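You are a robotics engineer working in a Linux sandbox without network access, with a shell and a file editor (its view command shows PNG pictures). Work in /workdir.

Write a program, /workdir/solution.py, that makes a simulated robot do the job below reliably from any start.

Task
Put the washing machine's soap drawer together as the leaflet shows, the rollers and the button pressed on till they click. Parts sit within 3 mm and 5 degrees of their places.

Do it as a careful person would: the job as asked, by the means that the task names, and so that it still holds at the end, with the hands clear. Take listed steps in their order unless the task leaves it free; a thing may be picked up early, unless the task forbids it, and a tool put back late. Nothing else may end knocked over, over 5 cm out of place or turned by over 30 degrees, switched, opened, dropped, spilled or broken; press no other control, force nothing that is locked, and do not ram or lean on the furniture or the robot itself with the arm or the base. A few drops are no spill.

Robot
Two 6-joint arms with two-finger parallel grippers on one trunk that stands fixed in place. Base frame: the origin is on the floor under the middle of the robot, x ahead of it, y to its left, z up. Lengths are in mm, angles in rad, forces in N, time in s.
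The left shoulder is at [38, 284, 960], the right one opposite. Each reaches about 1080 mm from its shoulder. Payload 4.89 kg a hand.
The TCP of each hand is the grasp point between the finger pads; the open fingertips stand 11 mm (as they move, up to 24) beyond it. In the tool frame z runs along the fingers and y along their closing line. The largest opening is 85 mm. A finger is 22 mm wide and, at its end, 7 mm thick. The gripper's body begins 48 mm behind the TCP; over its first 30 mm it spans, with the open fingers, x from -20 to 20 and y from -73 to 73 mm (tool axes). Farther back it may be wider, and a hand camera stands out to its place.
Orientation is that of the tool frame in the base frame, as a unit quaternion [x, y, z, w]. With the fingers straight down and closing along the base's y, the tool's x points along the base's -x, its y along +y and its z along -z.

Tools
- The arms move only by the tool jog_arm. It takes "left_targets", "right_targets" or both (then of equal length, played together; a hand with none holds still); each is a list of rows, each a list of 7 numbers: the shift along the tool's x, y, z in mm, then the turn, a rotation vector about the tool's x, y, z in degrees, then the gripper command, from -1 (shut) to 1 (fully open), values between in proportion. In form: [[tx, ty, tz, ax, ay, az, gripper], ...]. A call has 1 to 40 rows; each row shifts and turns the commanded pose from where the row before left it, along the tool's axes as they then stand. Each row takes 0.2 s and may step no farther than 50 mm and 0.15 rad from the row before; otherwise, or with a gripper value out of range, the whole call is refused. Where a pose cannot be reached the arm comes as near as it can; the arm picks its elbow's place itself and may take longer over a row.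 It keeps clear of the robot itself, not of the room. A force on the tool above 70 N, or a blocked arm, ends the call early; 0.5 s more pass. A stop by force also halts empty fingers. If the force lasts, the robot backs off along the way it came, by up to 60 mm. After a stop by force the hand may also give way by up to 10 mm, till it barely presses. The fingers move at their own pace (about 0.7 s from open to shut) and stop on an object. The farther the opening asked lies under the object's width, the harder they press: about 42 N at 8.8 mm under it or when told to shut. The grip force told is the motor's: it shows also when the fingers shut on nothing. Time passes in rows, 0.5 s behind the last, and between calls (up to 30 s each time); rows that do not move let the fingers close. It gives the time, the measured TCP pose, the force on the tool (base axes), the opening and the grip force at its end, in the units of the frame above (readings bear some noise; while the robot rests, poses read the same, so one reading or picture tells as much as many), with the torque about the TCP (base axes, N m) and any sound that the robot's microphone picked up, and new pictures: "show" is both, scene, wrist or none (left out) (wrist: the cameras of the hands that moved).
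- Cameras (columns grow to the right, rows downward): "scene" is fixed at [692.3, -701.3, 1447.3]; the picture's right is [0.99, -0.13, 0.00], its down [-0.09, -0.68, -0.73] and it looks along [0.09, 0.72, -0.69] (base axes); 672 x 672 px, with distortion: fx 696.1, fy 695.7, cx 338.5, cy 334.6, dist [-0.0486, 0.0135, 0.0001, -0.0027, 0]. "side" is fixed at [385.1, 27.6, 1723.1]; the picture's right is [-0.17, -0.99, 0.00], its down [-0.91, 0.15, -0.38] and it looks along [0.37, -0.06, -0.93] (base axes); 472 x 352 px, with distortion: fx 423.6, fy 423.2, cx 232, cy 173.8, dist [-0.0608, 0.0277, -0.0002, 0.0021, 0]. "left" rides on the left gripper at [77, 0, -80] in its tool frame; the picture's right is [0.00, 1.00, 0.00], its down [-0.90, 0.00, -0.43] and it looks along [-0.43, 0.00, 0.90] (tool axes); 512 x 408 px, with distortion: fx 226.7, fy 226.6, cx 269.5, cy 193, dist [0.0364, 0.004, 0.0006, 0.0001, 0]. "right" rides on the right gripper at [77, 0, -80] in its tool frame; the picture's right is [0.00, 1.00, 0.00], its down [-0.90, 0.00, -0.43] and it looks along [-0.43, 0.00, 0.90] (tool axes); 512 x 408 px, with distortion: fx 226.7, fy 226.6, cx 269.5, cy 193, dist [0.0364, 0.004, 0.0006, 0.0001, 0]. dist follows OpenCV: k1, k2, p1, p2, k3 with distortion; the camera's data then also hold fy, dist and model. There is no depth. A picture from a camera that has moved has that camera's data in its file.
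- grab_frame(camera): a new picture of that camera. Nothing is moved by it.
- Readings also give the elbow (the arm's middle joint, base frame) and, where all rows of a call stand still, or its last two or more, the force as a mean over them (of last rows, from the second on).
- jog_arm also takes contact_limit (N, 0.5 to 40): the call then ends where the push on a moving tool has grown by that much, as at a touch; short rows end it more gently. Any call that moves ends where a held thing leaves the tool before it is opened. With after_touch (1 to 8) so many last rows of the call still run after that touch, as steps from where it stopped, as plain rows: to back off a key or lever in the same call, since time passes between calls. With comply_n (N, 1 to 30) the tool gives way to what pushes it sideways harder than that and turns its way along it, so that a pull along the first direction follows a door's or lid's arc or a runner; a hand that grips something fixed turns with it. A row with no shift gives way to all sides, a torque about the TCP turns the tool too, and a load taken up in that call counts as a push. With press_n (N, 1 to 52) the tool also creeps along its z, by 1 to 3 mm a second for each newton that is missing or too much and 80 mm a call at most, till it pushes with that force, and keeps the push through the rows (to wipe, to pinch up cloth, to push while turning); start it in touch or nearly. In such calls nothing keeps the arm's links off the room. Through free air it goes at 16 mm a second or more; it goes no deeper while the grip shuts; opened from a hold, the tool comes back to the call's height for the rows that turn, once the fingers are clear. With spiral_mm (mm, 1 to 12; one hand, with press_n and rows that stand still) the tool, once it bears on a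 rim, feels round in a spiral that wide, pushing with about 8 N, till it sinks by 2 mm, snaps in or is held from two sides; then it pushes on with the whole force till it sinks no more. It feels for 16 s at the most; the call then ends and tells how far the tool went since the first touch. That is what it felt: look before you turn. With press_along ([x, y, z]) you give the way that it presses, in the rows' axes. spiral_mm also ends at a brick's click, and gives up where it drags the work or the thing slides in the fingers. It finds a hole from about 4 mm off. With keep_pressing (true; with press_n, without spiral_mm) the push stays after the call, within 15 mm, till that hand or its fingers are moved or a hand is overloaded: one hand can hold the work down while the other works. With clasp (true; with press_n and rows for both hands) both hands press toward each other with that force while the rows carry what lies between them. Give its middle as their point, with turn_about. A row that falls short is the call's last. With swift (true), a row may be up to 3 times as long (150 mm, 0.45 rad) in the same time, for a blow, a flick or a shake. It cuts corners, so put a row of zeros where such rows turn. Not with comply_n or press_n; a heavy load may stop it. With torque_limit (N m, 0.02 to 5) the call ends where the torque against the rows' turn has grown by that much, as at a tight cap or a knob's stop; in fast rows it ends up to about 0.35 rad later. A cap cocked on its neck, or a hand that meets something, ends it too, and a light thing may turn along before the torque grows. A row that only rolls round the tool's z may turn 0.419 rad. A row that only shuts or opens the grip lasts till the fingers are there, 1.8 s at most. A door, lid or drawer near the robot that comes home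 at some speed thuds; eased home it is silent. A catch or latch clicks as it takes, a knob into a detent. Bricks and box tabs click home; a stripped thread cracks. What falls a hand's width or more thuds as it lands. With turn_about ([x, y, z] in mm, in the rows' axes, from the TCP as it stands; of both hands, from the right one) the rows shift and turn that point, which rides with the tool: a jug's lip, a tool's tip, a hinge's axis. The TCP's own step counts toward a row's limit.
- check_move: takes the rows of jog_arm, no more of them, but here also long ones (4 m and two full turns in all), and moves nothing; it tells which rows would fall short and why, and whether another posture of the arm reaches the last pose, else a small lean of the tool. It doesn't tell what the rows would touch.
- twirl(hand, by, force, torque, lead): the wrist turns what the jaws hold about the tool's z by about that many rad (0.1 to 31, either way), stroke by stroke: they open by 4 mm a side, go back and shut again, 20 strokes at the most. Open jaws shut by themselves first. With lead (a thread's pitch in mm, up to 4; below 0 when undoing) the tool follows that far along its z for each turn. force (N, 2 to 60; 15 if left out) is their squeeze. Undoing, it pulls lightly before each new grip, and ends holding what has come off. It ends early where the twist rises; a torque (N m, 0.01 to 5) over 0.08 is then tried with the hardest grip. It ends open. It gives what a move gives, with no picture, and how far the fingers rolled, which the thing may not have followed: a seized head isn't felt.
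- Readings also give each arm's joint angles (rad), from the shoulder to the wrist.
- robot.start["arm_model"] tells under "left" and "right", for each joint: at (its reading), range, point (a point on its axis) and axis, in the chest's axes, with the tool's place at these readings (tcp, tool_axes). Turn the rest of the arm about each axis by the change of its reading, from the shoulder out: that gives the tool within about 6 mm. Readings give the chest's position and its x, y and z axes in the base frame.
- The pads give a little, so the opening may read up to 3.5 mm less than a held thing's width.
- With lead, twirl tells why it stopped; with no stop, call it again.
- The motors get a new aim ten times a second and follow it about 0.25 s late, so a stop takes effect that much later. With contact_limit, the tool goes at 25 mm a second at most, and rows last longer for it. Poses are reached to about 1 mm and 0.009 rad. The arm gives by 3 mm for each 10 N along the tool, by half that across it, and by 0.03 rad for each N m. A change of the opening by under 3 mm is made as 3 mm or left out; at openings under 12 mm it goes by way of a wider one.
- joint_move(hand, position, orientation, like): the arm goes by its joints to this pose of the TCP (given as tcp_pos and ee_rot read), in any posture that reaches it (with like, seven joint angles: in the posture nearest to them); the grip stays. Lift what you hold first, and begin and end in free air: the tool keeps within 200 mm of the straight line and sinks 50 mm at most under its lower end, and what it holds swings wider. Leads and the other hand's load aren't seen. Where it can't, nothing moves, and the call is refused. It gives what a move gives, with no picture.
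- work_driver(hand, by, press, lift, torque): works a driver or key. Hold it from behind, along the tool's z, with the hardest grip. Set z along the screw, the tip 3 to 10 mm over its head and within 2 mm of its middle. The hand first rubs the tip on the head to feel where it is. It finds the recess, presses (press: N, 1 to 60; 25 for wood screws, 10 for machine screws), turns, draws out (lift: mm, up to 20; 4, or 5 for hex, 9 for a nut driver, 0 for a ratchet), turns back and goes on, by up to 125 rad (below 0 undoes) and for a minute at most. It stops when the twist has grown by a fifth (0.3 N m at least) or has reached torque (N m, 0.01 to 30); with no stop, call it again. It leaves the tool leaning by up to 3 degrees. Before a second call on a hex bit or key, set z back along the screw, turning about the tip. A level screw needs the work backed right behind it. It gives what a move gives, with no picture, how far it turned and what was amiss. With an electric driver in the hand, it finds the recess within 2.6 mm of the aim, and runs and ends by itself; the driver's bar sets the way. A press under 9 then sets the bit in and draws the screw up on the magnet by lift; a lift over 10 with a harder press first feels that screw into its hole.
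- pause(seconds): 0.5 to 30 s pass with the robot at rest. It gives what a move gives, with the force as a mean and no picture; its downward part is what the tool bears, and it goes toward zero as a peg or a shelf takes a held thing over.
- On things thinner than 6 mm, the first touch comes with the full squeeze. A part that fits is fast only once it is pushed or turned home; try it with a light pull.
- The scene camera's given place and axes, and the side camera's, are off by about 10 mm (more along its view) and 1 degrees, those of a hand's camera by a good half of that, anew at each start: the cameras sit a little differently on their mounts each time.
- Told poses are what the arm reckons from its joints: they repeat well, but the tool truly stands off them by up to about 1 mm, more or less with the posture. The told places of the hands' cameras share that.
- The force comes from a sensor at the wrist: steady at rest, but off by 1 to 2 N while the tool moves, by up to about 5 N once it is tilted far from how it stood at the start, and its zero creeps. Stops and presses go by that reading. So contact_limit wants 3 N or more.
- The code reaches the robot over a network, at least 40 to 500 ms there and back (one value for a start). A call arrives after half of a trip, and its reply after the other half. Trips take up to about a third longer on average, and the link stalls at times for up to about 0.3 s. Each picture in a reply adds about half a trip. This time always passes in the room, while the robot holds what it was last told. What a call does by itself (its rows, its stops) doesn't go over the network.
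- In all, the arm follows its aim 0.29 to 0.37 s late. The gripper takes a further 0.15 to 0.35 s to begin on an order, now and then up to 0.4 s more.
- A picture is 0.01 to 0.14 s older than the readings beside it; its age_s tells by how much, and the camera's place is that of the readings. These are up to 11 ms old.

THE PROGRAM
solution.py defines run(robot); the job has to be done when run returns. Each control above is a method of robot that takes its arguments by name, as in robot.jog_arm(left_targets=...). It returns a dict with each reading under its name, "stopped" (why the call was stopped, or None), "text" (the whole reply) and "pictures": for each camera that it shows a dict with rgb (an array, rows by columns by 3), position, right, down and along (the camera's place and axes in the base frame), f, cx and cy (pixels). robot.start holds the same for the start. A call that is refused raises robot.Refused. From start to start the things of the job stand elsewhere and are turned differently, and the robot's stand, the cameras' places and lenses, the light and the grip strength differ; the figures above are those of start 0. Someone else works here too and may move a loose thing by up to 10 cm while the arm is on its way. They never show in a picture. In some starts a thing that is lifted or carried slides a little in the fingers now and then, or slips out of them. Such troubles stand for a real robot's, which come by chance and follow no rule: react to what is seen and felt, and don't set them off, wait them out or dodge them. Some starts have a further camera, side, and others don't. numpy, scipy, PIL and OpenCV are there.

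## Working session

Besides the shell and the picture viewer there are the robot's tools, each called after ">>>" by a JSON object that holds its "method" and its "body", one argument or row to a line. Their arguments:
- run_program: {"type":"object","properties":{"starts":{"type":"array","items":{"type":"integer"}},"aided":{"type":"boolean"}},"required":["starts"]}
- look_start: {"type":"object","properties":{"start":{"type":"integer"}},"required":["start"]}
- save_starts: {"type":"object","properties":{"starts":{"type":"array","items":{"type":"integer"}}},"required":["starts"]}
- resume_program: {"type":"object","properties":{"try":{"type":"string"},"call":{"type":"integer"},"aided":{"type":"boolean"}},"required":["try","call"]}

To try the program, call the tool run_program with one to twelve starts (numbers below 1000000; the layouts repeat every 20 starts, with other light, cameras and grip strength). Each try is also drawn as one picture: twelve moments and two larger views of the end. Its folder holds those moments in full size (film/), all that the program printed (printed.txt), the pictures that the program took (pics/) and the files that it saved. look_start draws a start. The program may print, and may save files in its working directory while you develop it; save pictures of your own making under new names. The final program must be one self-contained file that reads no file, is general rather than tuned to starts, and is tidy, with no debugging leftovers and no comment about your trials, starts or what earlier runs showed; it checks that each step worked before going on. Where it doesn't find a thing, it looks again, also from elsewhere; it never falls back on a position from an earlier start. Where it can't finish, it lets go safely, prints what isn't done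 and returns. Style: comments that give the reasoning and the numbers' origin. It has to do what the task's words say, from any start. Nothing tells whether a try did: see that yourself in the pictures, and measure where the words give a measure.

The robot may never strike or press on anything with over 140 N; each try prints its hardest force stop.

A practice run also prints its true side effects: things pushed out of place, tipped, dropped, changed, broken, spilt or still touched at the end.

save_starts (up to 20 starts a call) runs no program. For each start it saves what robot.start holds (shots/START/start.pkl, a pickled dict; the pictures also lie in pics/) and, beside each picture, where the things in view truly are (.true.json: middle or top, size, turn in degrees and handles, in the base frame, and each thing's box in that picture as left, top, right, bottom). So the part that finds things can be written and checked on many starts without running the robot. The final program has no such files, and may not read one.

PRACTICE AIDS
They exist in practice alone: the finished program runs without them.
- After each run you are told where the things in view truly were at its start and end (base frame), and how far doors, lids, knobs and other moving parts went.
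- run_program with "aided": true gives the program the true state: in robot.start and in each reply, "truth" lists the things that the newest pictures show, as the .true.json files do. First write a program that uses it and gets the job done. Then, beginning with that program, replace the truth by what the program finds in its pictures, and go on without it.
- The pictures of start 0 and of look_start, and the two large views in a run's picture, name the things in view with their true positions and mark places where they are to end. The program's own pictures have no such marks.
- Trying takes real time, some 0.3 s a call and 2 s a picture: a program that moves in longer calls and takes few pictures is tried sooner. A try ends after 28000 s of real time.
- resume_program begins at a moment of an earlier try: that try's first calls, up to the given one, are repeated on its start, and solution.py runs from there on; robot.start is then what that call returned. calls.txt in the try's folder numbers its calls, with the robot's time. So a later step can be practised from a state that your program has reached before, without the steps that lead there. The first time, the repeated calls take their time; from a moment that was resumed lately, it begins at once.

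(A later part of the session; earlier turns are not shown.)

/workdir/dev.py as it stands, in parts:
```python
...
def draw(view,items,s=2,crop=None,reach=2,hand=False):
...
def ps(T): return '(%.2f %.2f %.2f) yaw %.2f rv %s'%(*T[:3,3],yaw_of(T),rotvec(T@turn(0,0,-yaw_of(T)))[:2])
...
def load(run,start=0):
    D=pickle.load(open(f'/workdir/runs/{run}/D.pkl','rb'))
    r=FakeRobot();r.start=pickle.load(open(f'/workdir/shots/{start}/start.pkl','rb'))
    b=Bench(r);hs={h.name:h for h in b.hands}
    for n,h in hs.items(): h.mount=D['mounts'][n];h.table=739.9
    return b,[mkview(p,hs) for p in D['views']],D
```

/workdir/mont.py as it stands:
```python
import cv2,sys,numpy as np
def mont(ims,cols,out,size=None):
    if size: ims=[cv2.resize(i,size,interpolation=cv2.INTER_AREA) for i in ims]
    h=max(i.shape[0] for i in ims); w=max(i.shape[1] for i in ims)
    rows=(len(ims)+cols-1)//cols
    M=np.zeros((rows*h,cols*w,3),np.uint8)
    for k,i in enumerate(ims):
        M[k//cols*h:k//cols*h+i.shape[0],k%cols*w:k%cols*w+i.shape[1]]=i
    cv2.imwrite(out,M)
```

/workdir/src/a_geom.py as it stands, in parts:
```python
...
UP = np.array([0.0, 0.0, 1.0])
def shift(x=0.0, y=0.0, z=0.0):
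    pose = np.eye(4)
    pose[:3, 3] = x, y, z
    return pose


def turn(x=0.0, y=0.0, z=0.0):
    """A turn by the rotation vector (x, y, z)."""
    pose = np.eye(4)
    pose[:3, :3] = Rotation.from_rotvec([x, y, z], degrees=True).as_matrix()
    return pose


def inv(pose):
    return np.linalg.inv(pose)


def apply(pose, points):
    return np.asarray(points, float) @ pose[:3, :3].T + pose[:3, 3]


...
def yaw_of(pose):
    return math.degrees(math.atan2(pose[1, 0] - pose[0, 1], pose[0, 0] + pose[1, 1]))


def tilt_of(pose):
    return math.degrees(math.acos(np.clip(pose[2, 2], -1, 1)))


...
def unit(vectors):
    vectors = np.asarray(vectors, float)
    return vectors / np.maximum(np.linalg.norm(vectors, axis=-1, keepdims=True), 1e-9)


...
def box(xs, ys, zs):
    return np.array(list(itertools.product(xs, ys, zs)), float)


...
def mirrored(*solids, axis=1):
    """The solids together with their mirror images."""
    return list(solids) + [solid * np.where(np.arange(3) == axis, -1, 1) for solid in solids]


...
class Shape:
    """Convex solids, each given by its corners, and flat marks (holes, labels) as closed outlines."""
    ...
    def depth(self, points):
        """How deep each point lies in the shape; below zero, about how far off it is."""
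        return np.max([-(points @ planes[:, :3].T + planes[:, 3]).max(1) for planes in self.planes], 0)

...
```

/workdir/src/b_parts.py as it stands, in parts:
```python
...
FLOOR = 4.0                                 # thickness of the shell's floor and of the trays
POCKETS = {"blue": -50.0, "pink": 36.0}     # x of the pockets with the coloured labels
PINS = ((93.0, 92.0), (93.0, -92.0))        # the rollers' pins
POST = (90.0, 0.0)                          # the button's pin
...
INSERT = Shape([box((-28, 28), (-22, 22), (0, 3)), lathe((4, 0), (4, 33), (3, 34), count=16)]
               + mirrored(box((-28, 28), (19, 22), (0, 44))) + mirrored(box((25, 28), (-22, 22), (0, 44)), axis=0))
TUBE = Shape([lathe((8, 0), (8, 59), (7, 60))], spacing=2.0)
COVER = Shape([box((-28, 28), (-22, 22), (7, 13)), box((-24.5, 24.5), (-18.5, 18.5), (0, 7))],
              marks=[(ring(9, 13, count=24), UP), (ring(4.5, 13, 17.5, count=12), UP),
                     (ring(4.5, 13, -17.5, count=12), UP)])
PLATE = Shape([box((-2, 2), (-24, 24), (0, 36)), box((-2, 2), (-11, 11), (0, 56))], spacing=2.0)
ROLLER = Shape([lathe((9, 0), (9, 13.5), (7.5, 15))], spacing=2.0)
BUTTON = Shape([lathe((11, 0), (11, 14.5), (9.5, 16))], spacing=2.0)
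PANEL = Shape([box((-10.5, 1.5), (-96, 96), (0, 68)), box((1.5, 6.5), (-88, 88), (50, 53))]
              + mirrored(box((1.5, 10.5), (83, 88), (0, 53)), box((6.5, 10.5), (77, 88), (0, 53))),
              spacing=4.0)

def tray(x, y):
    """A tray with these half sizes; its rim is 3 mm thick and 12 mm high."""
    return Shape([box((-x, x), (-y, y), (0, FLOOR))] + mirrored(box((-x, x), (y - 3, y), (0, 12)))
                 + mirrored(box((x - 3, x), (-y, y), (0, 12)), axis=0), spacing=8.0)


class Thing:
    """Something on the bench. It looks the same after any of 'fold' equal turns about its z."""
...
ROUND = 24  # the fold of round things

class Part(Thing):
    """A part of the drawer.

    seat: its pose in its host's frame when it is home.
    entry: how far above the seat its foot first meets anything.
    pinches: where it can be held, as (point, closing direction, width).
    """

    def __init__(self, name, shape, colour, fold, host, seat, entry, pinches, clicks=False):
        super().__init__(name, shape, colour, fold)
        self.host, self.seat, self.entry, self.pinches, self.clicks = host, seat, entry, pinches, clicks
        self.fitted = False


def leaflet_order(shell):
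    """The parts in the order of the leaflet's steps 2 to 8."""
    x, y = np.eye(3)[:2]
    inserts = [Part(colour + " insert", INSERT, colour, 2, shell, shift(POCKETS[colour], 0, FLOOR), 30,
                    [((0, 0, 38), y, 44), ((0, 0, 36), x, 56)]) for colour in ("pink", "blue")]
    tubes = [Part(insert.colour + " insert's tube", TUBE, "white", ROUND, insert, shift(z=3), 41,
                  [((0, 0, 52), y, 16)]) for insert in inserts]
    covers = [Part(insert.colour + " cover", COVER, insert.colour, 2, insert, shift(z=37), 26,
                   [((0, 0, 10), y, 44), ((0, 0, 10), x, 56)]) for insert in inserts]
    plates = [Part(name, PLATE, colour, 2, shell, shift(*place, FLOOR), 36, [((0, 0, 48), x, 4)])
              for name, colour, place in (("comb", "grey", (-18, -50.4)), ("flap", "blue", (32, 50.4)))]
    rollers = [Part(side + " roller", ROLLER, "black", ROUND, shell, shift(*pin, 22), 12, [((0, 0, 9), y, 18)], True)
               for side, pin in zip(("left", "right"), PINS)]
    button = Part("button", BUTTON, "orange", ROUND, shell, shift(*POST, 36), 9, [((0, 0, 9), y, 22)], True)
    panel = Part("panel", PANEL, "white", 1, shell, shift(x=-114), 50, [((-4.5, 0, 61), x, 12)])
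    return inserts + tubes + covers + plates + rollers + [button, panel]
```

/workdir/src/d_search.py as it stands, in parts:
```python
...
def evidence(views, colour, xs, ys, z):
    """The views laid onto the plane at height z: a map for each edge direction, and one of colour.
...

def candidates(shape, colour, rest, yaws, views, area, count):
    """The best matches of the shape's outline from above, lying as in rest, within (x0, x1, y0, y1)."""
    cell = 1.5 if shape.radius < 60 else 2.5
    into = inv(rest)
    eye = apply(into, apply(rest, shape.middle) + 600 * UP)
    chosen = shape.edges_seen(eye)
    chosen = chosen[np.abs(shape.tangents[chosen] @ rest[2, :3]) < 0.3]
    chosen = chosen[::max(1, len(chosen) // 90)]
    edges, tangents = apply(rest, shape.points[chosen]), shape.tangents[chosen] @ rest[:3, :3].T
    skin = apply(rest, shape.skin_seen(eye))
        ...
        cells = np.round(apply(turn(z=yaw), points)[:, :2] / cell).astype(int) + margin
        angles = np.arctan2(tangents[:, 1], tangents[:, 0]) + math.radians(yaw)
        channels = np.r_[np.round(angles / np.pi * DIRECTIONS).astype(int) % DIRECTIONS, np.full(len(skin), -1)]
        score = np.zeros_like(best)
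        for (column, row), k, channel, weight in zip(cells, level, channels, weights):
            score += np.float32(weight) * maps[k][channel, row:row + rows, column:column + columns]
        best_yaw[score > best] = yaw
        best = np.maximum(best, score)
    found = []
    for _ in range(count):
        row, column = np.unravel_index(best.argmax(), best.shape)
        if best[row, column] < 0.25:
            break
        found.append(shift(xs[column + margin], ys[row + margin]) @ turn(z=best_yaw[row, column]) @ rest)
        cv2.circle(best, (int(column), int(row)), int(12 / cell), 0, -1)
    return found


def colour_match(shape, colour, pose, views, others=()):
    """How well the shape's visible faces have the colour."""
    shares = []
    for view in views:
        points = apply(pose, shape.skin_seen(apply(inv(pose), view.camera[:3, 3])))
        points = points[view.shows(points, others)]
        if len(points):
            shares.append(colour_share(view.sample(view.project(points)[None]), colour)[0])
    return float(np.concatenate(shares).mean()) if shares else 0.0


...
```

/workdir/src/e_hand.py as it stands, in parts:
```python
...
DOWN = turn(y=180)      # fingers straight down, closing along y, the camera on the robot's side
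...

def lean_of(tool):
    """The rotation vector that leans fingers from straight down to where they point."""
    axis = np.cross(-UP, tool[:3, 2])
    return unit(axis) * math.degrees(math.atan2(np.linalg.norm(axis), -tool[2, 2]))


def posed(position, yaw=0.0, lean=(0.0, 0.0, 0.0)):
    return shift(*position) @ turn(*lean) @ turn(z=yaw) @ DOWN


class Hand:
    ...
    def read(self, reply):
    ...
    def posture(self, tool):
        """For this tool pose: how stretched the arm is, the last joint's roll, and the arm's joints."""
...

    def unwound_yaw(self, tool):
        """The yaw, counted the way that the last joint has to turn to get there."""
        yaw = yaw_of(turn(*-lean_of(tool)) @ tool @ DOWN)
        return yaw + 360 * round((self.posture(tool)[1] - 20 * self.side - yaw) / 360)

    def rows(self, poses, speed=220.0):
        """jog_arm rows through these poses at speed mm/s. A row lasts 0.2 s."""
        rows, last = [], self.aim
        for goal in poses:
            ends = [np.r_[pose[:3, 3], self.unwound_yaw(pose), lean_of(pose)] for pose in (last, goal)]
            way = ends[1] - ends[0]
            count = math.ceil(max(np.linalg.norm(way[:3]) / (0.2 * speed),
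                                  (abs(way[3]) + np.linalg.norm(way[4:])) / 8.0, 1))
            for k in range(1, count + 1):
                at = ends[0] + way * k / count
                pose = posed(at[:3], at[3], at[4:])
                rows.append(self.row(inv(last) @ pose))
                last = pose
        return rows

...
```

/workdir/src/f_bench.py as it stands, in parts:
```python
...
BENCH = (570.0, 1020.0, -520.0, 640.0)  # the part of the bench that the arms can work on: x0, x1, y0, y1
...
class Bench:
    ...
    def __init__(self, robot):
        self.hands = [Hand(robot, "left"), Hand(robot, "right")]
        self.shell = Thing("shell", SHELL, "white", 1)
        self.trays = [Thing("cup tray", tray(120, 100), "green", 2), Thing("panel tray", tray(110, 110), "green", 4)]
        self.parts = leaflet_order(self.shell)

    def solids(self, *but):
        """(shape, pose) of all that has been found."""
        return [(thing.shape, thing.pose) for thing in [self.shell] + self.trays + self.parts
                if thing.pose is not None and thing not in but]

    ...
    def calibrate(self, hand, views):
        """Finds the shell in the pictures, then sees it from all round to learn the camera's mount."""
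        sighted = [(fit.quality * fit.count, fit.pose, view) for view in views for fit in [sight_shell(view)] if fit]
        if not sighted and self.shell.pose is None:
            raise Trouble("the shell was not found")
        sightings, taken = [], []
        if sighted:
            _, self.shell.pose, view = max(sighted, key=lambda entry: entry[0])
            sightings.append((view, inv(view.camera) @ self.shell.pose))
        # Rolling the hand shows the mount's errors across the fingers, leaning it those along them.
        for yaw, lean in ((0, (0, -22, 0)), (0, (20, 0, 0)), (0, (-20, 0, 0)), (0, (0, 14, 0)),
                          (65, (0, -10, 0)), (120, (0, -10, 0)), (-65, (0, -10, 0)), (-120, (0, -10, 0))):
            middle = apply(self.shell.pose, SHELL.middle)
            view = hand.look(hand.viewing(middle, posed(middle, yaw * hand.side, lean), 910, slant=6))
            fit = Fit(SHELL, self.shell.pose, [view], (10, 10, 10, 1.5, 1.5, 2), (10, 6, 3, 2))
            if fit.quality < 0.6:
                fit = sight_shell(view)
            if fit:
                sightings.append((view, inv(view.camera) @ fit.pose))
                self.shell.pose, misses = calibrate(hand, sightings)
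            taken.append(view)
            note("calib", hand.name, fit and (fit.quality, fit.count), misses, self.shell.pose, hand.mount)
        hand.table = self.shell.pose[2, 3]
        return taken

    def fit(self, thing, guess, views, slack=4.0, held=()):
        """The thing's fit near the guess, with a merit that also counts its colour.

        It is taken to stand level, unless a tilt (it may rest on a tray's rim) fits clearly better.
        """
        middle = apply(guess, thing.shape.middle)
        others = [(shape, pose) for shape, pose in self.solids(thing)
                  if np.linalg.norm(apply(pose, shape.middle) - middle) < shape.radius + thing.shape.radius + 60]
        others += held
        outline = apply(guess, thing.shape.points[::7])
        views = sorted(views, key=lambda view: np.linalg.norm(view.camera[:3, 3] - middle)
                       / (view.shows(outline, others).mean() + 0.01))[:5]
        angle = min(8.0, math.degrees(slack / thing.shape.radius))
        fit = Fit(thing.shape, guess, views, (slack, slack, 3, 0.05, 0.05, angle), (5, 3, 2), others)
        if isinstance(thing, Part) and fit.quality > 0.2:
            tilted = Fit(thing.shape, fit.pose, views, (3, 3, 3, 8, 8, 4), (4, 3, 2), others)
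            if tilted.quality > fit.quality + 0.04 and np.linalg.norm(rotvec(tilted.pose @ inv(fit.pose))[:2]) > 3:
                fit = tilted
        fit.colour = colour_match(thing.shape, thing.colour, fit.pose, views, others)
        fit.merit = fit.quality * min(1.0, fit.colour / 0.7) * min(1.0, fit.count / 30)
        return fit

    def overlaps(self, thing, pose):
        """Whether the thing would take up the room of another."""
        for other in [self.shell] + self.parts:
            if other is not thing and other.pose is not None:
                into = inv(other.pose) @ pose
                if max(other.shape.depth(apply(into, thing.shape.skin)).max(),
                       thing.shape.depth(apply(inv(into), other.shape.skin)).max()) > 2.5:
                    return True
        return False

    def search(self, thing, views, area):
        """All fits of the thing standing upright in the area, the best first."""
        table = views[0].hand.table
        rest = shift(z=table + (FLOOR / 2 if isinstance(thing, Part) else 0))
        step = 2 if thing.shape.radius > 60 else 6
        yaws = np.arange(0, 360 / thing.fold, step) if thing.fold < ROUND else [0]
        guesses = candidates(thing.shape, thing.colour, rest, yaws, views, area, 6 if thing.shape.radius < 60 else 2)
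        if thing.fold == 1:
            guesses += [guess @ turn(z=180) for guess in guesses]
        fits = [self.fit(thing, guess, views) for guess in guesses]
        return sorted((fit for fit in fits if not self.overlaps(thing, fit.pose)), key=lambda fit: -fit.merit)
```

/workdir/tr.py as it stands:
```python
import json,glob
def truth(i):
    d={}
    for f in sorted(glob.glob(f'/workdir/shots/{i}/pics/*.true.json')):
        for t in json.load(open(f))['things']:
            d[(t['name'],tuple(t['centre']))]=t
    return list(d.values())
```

```bash
cd /workdir && python - <<'EOF'
import re
s=open('src/b_parts.py').read()
a=s.index('PANEL = Shape(');b=s.index('def tray(')
s=s[:a]+'''PANEL = Shape([np.vstack([box((-10.5, 1.5), (-94.4, 94.4), (1.2, 66.5)), box((-9.3, 0.3), (-95.6, 95.6), (1.2, 66.5)),
                          box((-9.3, 0.3), (-94.4, 94.4), (0, 67.7))]), box((1, 6.5), (-87, 87), (50, 53))]
              + mirrored(box((1, 10.7), (83, 87), (0, 53)), box((6.5, 10.7), (79, 87), (0, 53))),
              spacing=4.0)


'''+s[b:]
s=s.replace('spacing=8.0)','spacing=20.0)')
a=s.index('class Part(Thing)')
s=s[:a]+'''class Part(Thing):
    """A part of the drawer.

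    seat: its pose in its host's frame when it is home.
    entry: how far above the seat its foot first meets anything.
    spare: how far above the seat it is guided well enough to be let go.
    pinches: where it can be held, as (point, closing direction, width).
    """

    def __init__(self, name, shape, colour, fold, host, seat, entry, spare, pinches, clicks=False):
        super().__init__(name, shape, colour, fold)
        self.host, self.seat, self.entry, self.spare = host, seat, entry, spare
        self.pinches, self.clicks = pinches, clicks
        self.fitted = False


def leaflet_order(shell):
    """The parts in the order of the leaflet's steps 2 to 8."""
    x, y = np.eye(3)[:2]
    inserts = [Part(colour + " insert", INSERT, colour, 2, shell, shift(POCKETS[colour], 0, FLOOR), 30, 10,
                    [((0, 0, 38), y, 44), ((0, 0, 38), x, 56)]) for colour in ("pink", "blue")]
    tubes = [Part(insert.colour + " insert's tube", TUBE, "white", ROUND, insert, shift(z=3), 41, 15,
                  [((0, 0, 54), y, 16)]) for insert in inserts]
    covers = [Part(insert.colour + " cover", COVER, insert.colour, 2, insert, shift(z=37), 26, 5,
                   [((0, 0, 10), y, 44), ((0, 0, 10), x, 56)]) for insert in inserts]
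    plates = [Part(name, PLATE, colour, 2, shell, shift(*place, FLOOR), 36, 10, [((0, 0, 50), x, 4)])
              for name, colour, place in (("comb", "grey", (-18, -50.4)), ("flap", "blue", (32, 50.4)))]
    rollers = [Part(side + " roller", ROLLER, "black", ROUND, shell, shift(*pin, 22), 12, 0, [((0, 0, 10), y, 18)], True)
               for side, pin in zip(("left", "right"), PINS)]
    button = Part("button", BUTTON, "orange", ROUND, shell, shift(*POST, 36), 9, 0, [((0, 0, 10), y, 22)], True)
    panel = Part("panel", PANEL, "white", 1, shell, shift(x=-114), 50, 10, [((-4.5, 0, 62), x, 12)])
    return inserts + tubes + covers + plates + rollers + [button, panel]
'''
open('src/b_parts.py','w').write(s)

s=open('src/d_search.py').read()
s=s.replace('''def candidates(shape, colour, rest, yaws, views, area, count):
    """The best matches of the shape's outline from above, lying as in rest, within (x0, x1, y0, y1)."""''','''def candidates(shape, colour, rest, yaws, views, area, count, taken=()):
    """The best matches of the shape's outline from above, lying as in rest, within (x0, x1, y0, y1).

    The ground that the (shape, pose) in taken stand on is left out.
    """''')
s=s.replace('''    found = []
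    for _ in range(count):''','''    for other, pose in taken:
        outline = (apply(pose, other.corners)[:, :2] - [xs[margin], ys[margin]]) / cell
        cv2.fillConvexPoly(best, cv2.convexHull(outline.round().astype(np.int32)), 0)
    found = []
    for _ in range(count):''')
s=s.replace('''def colour_match(''','''def find_trays(views, area, table):
    """(shape, pose) of the big green rectangles."""
    xs, ys = np.arange(area[0] - 60, area[1] + 60, 2.0), np.arange(area[2] - 60, area[3] + 60, 2.0)
    green = (evidence(views, "green", xs, ys, table + 10)[-1] > 0.25).astype(np.uint8)
    green = cv2.morphologyEx(cv2.medianBlur(green, 3), cv2.MORPH_CLOSE, np.ones((5, 5)))
    trays = []
    for outline in cv2.findContours(green, cv2.RETR_EXTERNAL, cv2.CHAIN_APPROX_NONE)[0]:
        middle, size, angle = cv2.minAreaRect((outline[:, 0] * 2 + [xs[0], ys[0]]).astype(np.float32))
        if min(size) > 150:
            trays.append((tray(size[0] / 2 + 1, size[1] / 2 + 1), shift(*middle, table) @ turn(z=angle)))
    return trays


def colour_match(''')
open('src/d_search.py','w').write(s)

s=open('src/e_hand.py').read()
s=s.replace('''def lean_of(tool):
    """The rotation vector that leans fingers from straight down to where they point."""
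    axis = np.cross(-UP, tool[:3, 2])
    return unit(axis) * math.degrees(math.atan2(np.linalg.norm(axis), -tool[2, 2]))
''','''def lean_of(tool):
    """The rotation vector that leans fingers from straight down to where they point."""
    axis = np.cross(-UP, tool[:3, 2])
    return unit(axis) * math.degrees(math.atan2(np.linalg.norm(axis), -tool[2, 2]))


def heading_of(tool):
    return yaw_of(turn(*-lean_of(tool)) @ tool @ DOWN)
''')
s=s.replace('''    def unwound_yaw(self, tool):
        """The yaw, counted the way that the last joint has to turn to get there."""
        yaw = yaw_of(turn(*-lean_of(tool)) @ tool @ DOWN)
        return yaw + 360 * round((self.posture(tool)[1] - 20 * self.side - yaw) / 360)
''','''    def coordinates(self, tool):
        """Position, yaw (counted the way that the last joint has to turn) and the lean in the yawed axes.

        Between two poses with the same lean in these terms, what the hand holds stays upright.
        """
        yaw = heading_of(tool)
        yaw += 360 * round((self.posture(tool)[1] - 20 * self.side - yaw) / 360)
        return np.r_[tool[:3, 3], yaw, lean_of(turn(z=-yaw) @ tool)]
''')
s=s.replace('''            ends = [np.r_[pose[:3, 3], self.unwound_yaw(pose), lean_of(pose)] for pose in (last, goal)]
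            way = ends[1] - ends[0]
''','''            start = self.coordinates(last)
            way = self.coordinates(goal) - start
''')
s=s.replace('''                at = ends[0] + way * k / count
                pose = posed(at[:3], at[3], at[4:])
''','''                at = start + way * k / count
                pose = shift(*at[:3]) @ turn(z=at[3]) @ turn(*at[4:]) @ DOWN
''')
open('src/e_hand.py','w').write(s)

s=open('src/f_bench.py').read()
s=s.replace('''        self.trays = [Thing("cup tray", tray(120, 100), "green", 2), Thing("panel tray", tray(110, 110), "green", 4)]
''','''        self.trays = []
''')
s=s.replace('''        return [(thing.shape, thing.pose) for thing in [self.shell] + self.trays + self.parts
                if thing.pose is not None and thing not in but]''','''        return [(thing.shape, thing.pose) for thing in [self.shell] + self.parts
                if thing.pose is not None and thing not in but]''')
s=s.replace('''            note("calib", hand.name, fit and (fit.quality, fit.count), misses, self.shell.pose, hand.mount)
''','')
s=s.replace('''        hand.table = self.shell.pose[2, 3]
''','''        hand.table = self.shell.pose[2, 3]
        note("calib", hand.name, misses, self.shell.pose, hand.mount)
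''')
a=s.index('    def overlaps(')
s=s[:a]+'''    def overlaps(self, thing, pose):
        """Whether the thing would take up the room of another."""
        inside = apply(pose, thing.shape.skin - 1.4 * thing.shape.skin_normals)
        return any(np.mean(shape.depth(apply(inv(other), inside)) > 0) > 0.04 for shape, other in self.solids(thing))

    def search(self, part, views, area):
        """All fits of the part standing upright in the area, the best first."""
        rest = shift(z=views[0].hand.table + FLOOR / 2)
        big = part.shape.radius > 60
        yaws = np.arange(0, 360 / part.fold, 2 if big else 6) if part.fold < ROUND else [0]
        guesses = candidates(part.shape, part.colour, rest, yaws, views, area, 2 if big else 6, self.solids(part))
        if part.fold == 1:
            guesses += [guess @ turn(z=180) for guess in guesses]
        fits = [self.fit(part, guess, views) for guess in guesses]
        return sorted((fit for fit in fits if not self.overlaps(part, fit.pose)), key=lambda fit: -fit.merit)

    def find_loose(self, views):
        """Finds the trays and all parts that are still to be fitted."""
        self.trays = find_trays(views, BENCH, self.shell.pose[2, 3])
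        loose = [part for part in self.parts if not part.fitted]
        for part in loose:
            part.pose = None
        # Big and brightly coloured parts first: their holes and walls could pass for the small plain ones.
        for part in sorted(loose, key=lambda part: (part.colour in ("grey", "black") or part.shape is TUBE,
                                                    -len(part.shape.skin))):
            fits = self.search(part, views, BENCH)
            note("find", part.name, [(f.merit, f.quality, f.colour, f.count, f.pose) for f in fits[:2]])
            if fits and fits[0].merit > 0.45:
                part.pose = fits[0].pose
'''
open('src/f_bench.py','w').write(s)
EOF
cat > t5.py <<'EOF'
from dev import *
import dev
from tr import truth
def note(tag,name,F):
    p=[p for p in b.parts if p.name==name][0];s=''
    for m_,q,c,n,pose in F:
        m=apply(pose,p.shape.middle);t=min(T,key=lambda t:np.linalg.norm(m-t['centre']))
        s+=' | %.2f q%.2f c%.2f n%d %s %s y%.0f t%.0f'%(m_,q,c,n,t['name'][-6:],(m-t['centre']).round(0),(yaw_of(pose)-t['yaw']+90)%360-180,tilt_of(pose))
    print('%-18s'%name,s)
dev.note=note
for run in sys.argv[1:]:
    i=int(run.split('start')[1])%20;b,V,D=load(run,i);b.shell.pose=D.get('shell0',D['shell']);T=truth(i)
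    V=[V[k] for k in (0,1,2,3,12,13,14,15)];t0=time.time()
    b.find_loose(V);print(run,time.time()-t0,[ps(p) for s,p in b.trays])
EOF
python t5.py 006_start9 006_start1 006_start15
```

```text
pink insert         | 0.95 q0.95 c0.95 n1504 insert [0. 2. 0.] y-179 t0 | 0.59 q0.59 c0.85 n1411 insert [-3. 10.  1.] y91 t0
blue insert         | 0.87 q0.87 c0.95 n1930 insert [ 0.  1. -0.] y-179 t0 | 0.46 q0.46 c0.86 n1926 insert [ 9. -0. -0.] y1 t0
panel               | 0.69 q0.69 c0.99 n1192  panel [ 0.  1. -1.] y0 t0 | 0.57 q0.57 c0.95 n1180  panel [ 1. 10. -2.] y0 t0
flap                | 0.87 q0.87 c0.73 n616 d flap [ 0. -0. -1.] y1 t0 | 0.00 q0.42 c0.00 n169 n tube [-78.  -8.  -6.] y7 t0
pink cover          | 0.84 q0.84 c0.92 n735  cover [0. 1. 1.] y0 t9 | 0.44 q0.44 c0.72 n710  cover [-4. -6. -2.] y91 t0
blue cover          | 0.87 q0.87 c0.98 n863  cover [-0.  1.  0.] y-180 t0 | 0.42 q0.42 c0.75 n884  cover [14. -0.  0.] y-179 t0
button              | 0.78 q0.78 c0.73 n354 button [ 0.  1. -0.] y-2 t0 | 0.00 q0.47 c0.00 n367 roller [ 1.  3. -0.] y-2 t3
comb                | 0.81 q0.81 c0.86 n773 h comb [ 1. -0. -1.] y1 t0 | 0.53 q0.53 c1.00 n193 n tube [-81.  81.  -5.] y7 t4
pink insert's tube  | 0.83 q0.83 c0.99 n600 n tube [ 0.  1. -0.] y5 t0 | 0.82 q0.82 c0.99 n547 n tube [-0.  1.  0.] y4 t0
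blue insert's tube  | 0.82 q0.82 c0.99 n547 n tube [-0.  1.  0.] y4 t0 | 0.34 q0.34 c1.00 n160 n tube [-115.  -90.   -1.] y8 t7
left roller         | 0.71 q0.71 c0.88 n460 roller [0. 1. 0.] y0 t0 | 0.68 q0.68 c0.89 n352 roller [-0.  1. -0.] y-2 t0
right roller        | 0.68 q0.68 c0.89 n352 roller [-0.  1. -0.] y-2 t0 | 0.26 q0.34 c0.54 n315 insert [-16.  42. -18.] y25 t0
006_start9 17.843770265579224 ['(825.63 220.04 739.50) yaw 83.37 rv [0. 0.]', '(875.38 -279.46 739.50) yaw 2.29 rv [0. 0.]']
pink insert         | 0.91 q0.91 c0.74 n720 insert [1. 0. 1.] y0 t0 | 0.53 q0.53 c0.71 n720 insert [2. 6. 2.] y1 t0
blue insert         | 0.89 q0.89 c0.87 n1839 insert [ 1. -1.  1.] y0 t0 | 0.48 q0.48 c0.77 n1829 insert [-5.  6.  1.] y89 t0
panel               | 0.73 q0.73 c0.92 n1579  panel [ 0.  0. -0.] y0 t0 | 0.52 q0.52 c0.82 n2128  panel [-8.  7. -0.] y-180 t0
flap                | 0.73 q0.93 c0.54 n538 d flap [ 0. -0. -0.] y-0 t0 | 0.00 q0.57 c0.00 n256 n tube [-32.  26.  -5.] y-1 t0
pink cover          | 0.56 q0.86 c0.46 n710  cover [ 1. -0.  1.] y-180 t0 | 0.20 q0.44 c0.31 n701  cover [ 5. 13.  0.] y-180 t0
blue cover          | 0.87 q0.87 c0.84 n743  cover [ 1. -0.  1.] y-0 t0 | 0.38 q0.39 c0.69 n724  cover [-12.  -0.   1.] y-0 t0
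button              | 0.63 q0.79 c0.56 n253 button [1. 0. 0.] y2 t0 | 0.22 q0.34 c0.45 n77 n tube [-24. -65. -24.] y0 t0
comb                | 0.88 q0.88 c0.78 n659 h comb [-0. -1. -0.] y180 t0
pink insert's tube  | 0.84 q0.84 c0.95 n277 n tube [1. 0. 0.] y0 t0 | 0.79 q0.79 c0.93 n160 n tube [1. 0. 1.] y-1 t0
blue insert's tube  | 0.79 q0.79 c0.93 n160 n tube [1. 0. 1.] y-1 t0 | 0.37 q0.42 c0.61 n243  cover [186. 297.  22.] y104 t9
left roller         | 0.86 q0.86 c0.89 n303 roller [ 1. -0.  1.] y4 t0 | 0.61 q0.72 c0.60 n203 roller [-0. -0.  1.] y4 t0
right roller        | 0.61 q0.72 c0.60 n203 roller [-0. -0.  1.] y4 t0 | 0.33 q0.50 c0.47 n311 insert [184. -43. -13.] y-0 t13
006_start1 15.708240509033203 ['(751.00 260.00 739.90) yaw 90.00 rv [0. 0.]', '(754.53 -230.76 739.90) yaw 86.53 rv [0. 0.]']
pink insert         | 0.91 q0.91 c0.97 n902 insert [ 0. -0.  1.] y-0 t0 | 0.47 q0.47 c0.82 n1014 insert [8. 4. 1.] y-90 t0
blue insert         | 0.82 q0.82 c0.94 n1444 insert [ 0. -0.  1.] y-0 t0 | 0.47 q0.47 c0.87 n1417 insert [8. 0. 1.] y0 t0
panel               | 0.76 q0.76 c0.98 n1658  panel [ 1.  0. -1.] y-0 t0 | 0.54 q0.54 c0.91 n2110  panel [-8. -0. -1.] y180 t0
flap                | 0.82 q0.82 c0.77 n795 d flap [ 0.  1. -0.] y-1 t0 | 0.29 q0.29 c0.85 n573  cover [-6.  3. 20.] y83 t9
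pink cover          | 0.74 q0.74 c0.82 n575  cover [-0.  0.  0.] y1 t0 | 0.54 q0.54 c0.74 n573  cover [-6. -5.  0.] y0 t0
blue cover          | 0.85 q0.85 c0.95 n647  cover [0. 0. 1.] y0 t0 | 0.38 q0.38 c0.74 n685  cover [-6. -6.  1.] y90 t0
button              | 0.77 q0.77 c0.93 n171 button [0. 1. 1.] y-4 t0 | 0.21 q0.27 c0.56 n188 button [-1. -9. -1.] y-3 t0
comb               
pink insert's tube  | 0.84 q0.84 c0.99 n277 n tube [ 0.  0. -1.] y-1 t0 | 0.75 q0.75 c0.97 n216 n tube [ 0. -0.  0.] y2 t0
blue insert's tube  | 0.75 q0.75 c0.97 n216 n tube [ 0. -0.  0.] y2 t0 | 0.41 q0.41 c0.97 n591  shell [183.  41.   6.] y-2 t4
left roller         | 0.74 q0.74 c0.92 n187 roller [-1.  1.  1.] y-4 t0 | 0.67 q0.67 c0.94 n189 roller [ 0.  1. -0.] y-3 t0
right roller        | 0.67 q0.67 c0.94 n189 roller [ 0.  1. -0.] y-3 t0 | 0.23 q0.23 c0.78 n160 n tube [ 18.  -9. -26.] y-0 t0
006_start15 15.459259986877441 ['(749.00 361.00 739.83) yaw 90.00 rv [0. 0.]', '(744.26 -121.99 739.83) yaw 2.49 rv [0. 0.]']
```

```bash
cd /workdir && python - <<'EOF'
s=open('src/d_search.py').read()
s=s.replace('''        outline = (apply(pose, other.corners)[:, :2] - [xs[margin], ys[margin]]) / cell
        cv2.fillConvexPoly(best, cv2.convexHull(outline.round().astype(np.int32)), 0)
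''','''        outline = (apply(pose, other.corners)[:, :2] - [xs[margin], ys[margin]]) / cell
        outline = cv2.convexHull(outline.round().astype(np.int32))
        cv2.polylines(cv2.fillConvexPoly(best, outline, 0), [outline], True, 0, int(14 / cell))
''')
open('src/d_search.py','w').write(s)
s=open('src/f_bench.py').read()
s=s.replace('fit.colour / 0.7','fit.colour / 0.55')
open('src/f_bench.py','w').write(s)
EOF
cat > t4.py <<'EOF'
from dev import *
b,V,D=load('006_start15',15);b.shell.pose=D['shell'];V=[V[k] for k in (0,1,2,3,12,13,14,15)]
b.find_loose(V);p=b.parts[6]
for g in candidates(PLATE,'grey',shift(z=742),np.arange(0,180,6),V,BENCH,12,b.solids(p)):
    f=b.fit(p,g,V);print(ps(g),f.merit,f.count,b.overlaps(p,f.pose))
EOF
python t4.py
```

```text
(742.50 -73.00 742.00) yaw 6.00 rv [0. 0.] 0.6864064602960969 743 False
(855.00 345.50 742.00) yaw 6.00 rv [0. 0.] 0.0973469732237644 305 True
(633.00 356.00 742.00) yaw 6.00 rv [0. 0.] 0.5235294117647059 340 False
(633.00 396.50 742.00) yaw 6.00 rv [0. 0.] 0.43112245129734733 221 False
(633.00 338.00 742.00) yaw 6.00 rv [0. 0.] 0.3374717842767582 340 False
(633.00 320.00 742.00) yaw 6.00 rv [0. 0.] 0.5452203296146784 341 False
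(633.00 372.50 742.00) yaw 6.00 rv [0. 0.] 0.407080916126379 285 False
(631.50 384.50 742.00) yaw 0.00 rv [0. 0.] 0.624633431085044 341 False
(640.50 -199.00 742.00) yaw 6.00 rv [0. 0.] 0.22388184019787746 192 False
(672.00 -512.50 742.00) yaw 48.00 rv [0. 0.] 0.23121387283236994 173 False
(660.00 -511.00 742.00) yaw 132.00 rv [0. 0.] 0.29797979797979796 198 False
(639.00 -181.00 742.00) yaw 6.00 rv [0. 0.] 0.2975381264386925 149 False
```

```bash
cd /workdir && cat >> t4.py <<'EOF'
    print('   ',f.quality,f.colour,ps(f.pose))
g=shift(631.5,384.5,742);f=b.fit(p,g,V);f2=b.fit(p,shift(742.5,-73,742)@turn(z=6),V)
mont([draw(V[k],[(PLATE,f.pose)],3,crop=400) for k in (0,1,2)]+[draw(V[k],[(PLATE,f2.pose)],3,crop=400) for k in (5,6,7)],3,'v/a.png')
EOF
python t4.py | head -16
```

```text
(742.50 -73.00 742.00) yaw 6.00 rv [0. 0.] 0.6864064602960969 743 False
    0.6864064602960969 0.88144850730896 (742.74 -72.64 743.45) yaw 2.63 rv [-0.   -0.01]
(855.00 345.50 742.00) yaw 6.00 rv [0. 0.] 0.0973469732237644 305 True
    0.25245901639344265 0.212077334523201 (852.92 338.15 741.61) yaw -1.94 rv [-9.    1.73]
(633.00 356.00 742.00) yaw 6.00 rv [0. 0.] 0.5235294117647059 340 False
    0.5235294117647059 0.5802788734436035 (632.46 358.82 743.66) yaw 5.57 rv [-0. -0.]
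(633.00 396.50 742.00) yaw 6.00 rv [0. 0.] 0.43112245129734733 221 False
    0.4796380090497738 0.4943673014640808 (632.78 397.01 742.07) yaw 5.30 rv [0. 0.]
(633.00 338.00 742.00) yaw 6.00 rv [0. 0.] 0.3374717842767582 340 False
    0.6323529411764706 0.2935219705104828 (633.84 341.92 742.47) yaw 1.08 rv [-3.53  0.8 ]
(633.00 320.00 742.00) yaw 6.00 rv [0. 0.] 0.5452203296146784 341 False
    0.5483870967741935 0.5468239188194275 (632.77 319.33 746.88) yaw 5.60 rv [-0. -0.]
(633.00 372.50 742.00) yaw 6.00 rv [0. 0.] 0.407080916126379 285 False
    0.6526315789473685 0.34306415915489197 (633.69 373.71 741.39) yaw 0.84 rv [-5.58  0.94]
(631.50 384.50 742.00) yaw 0.00 rv [0. 0.] 0.624633431085044 341 False
    0.624633431085044 0.6645717024803162 (630.62 384.56 750.56) yaw -1.25 rv [4.92 1.88]
```

View /workdir/v/a.png

```text
read_image /workdir/v/a.png failed: ret.returncode=1, ret.stderr=b'convert: the picture is 4608x2448 pixels; each side may be at most 4096\n'
```

```bash
cd /workdir && python -c "
import cv2
a=cv2.imread('v/a.png');cv2.imwrite('v/a.png',cv2.resize(a,None,fx=.4,fy=.4,interpolation=cv2.INTER_AREA))"
```

```text
(no output)
```

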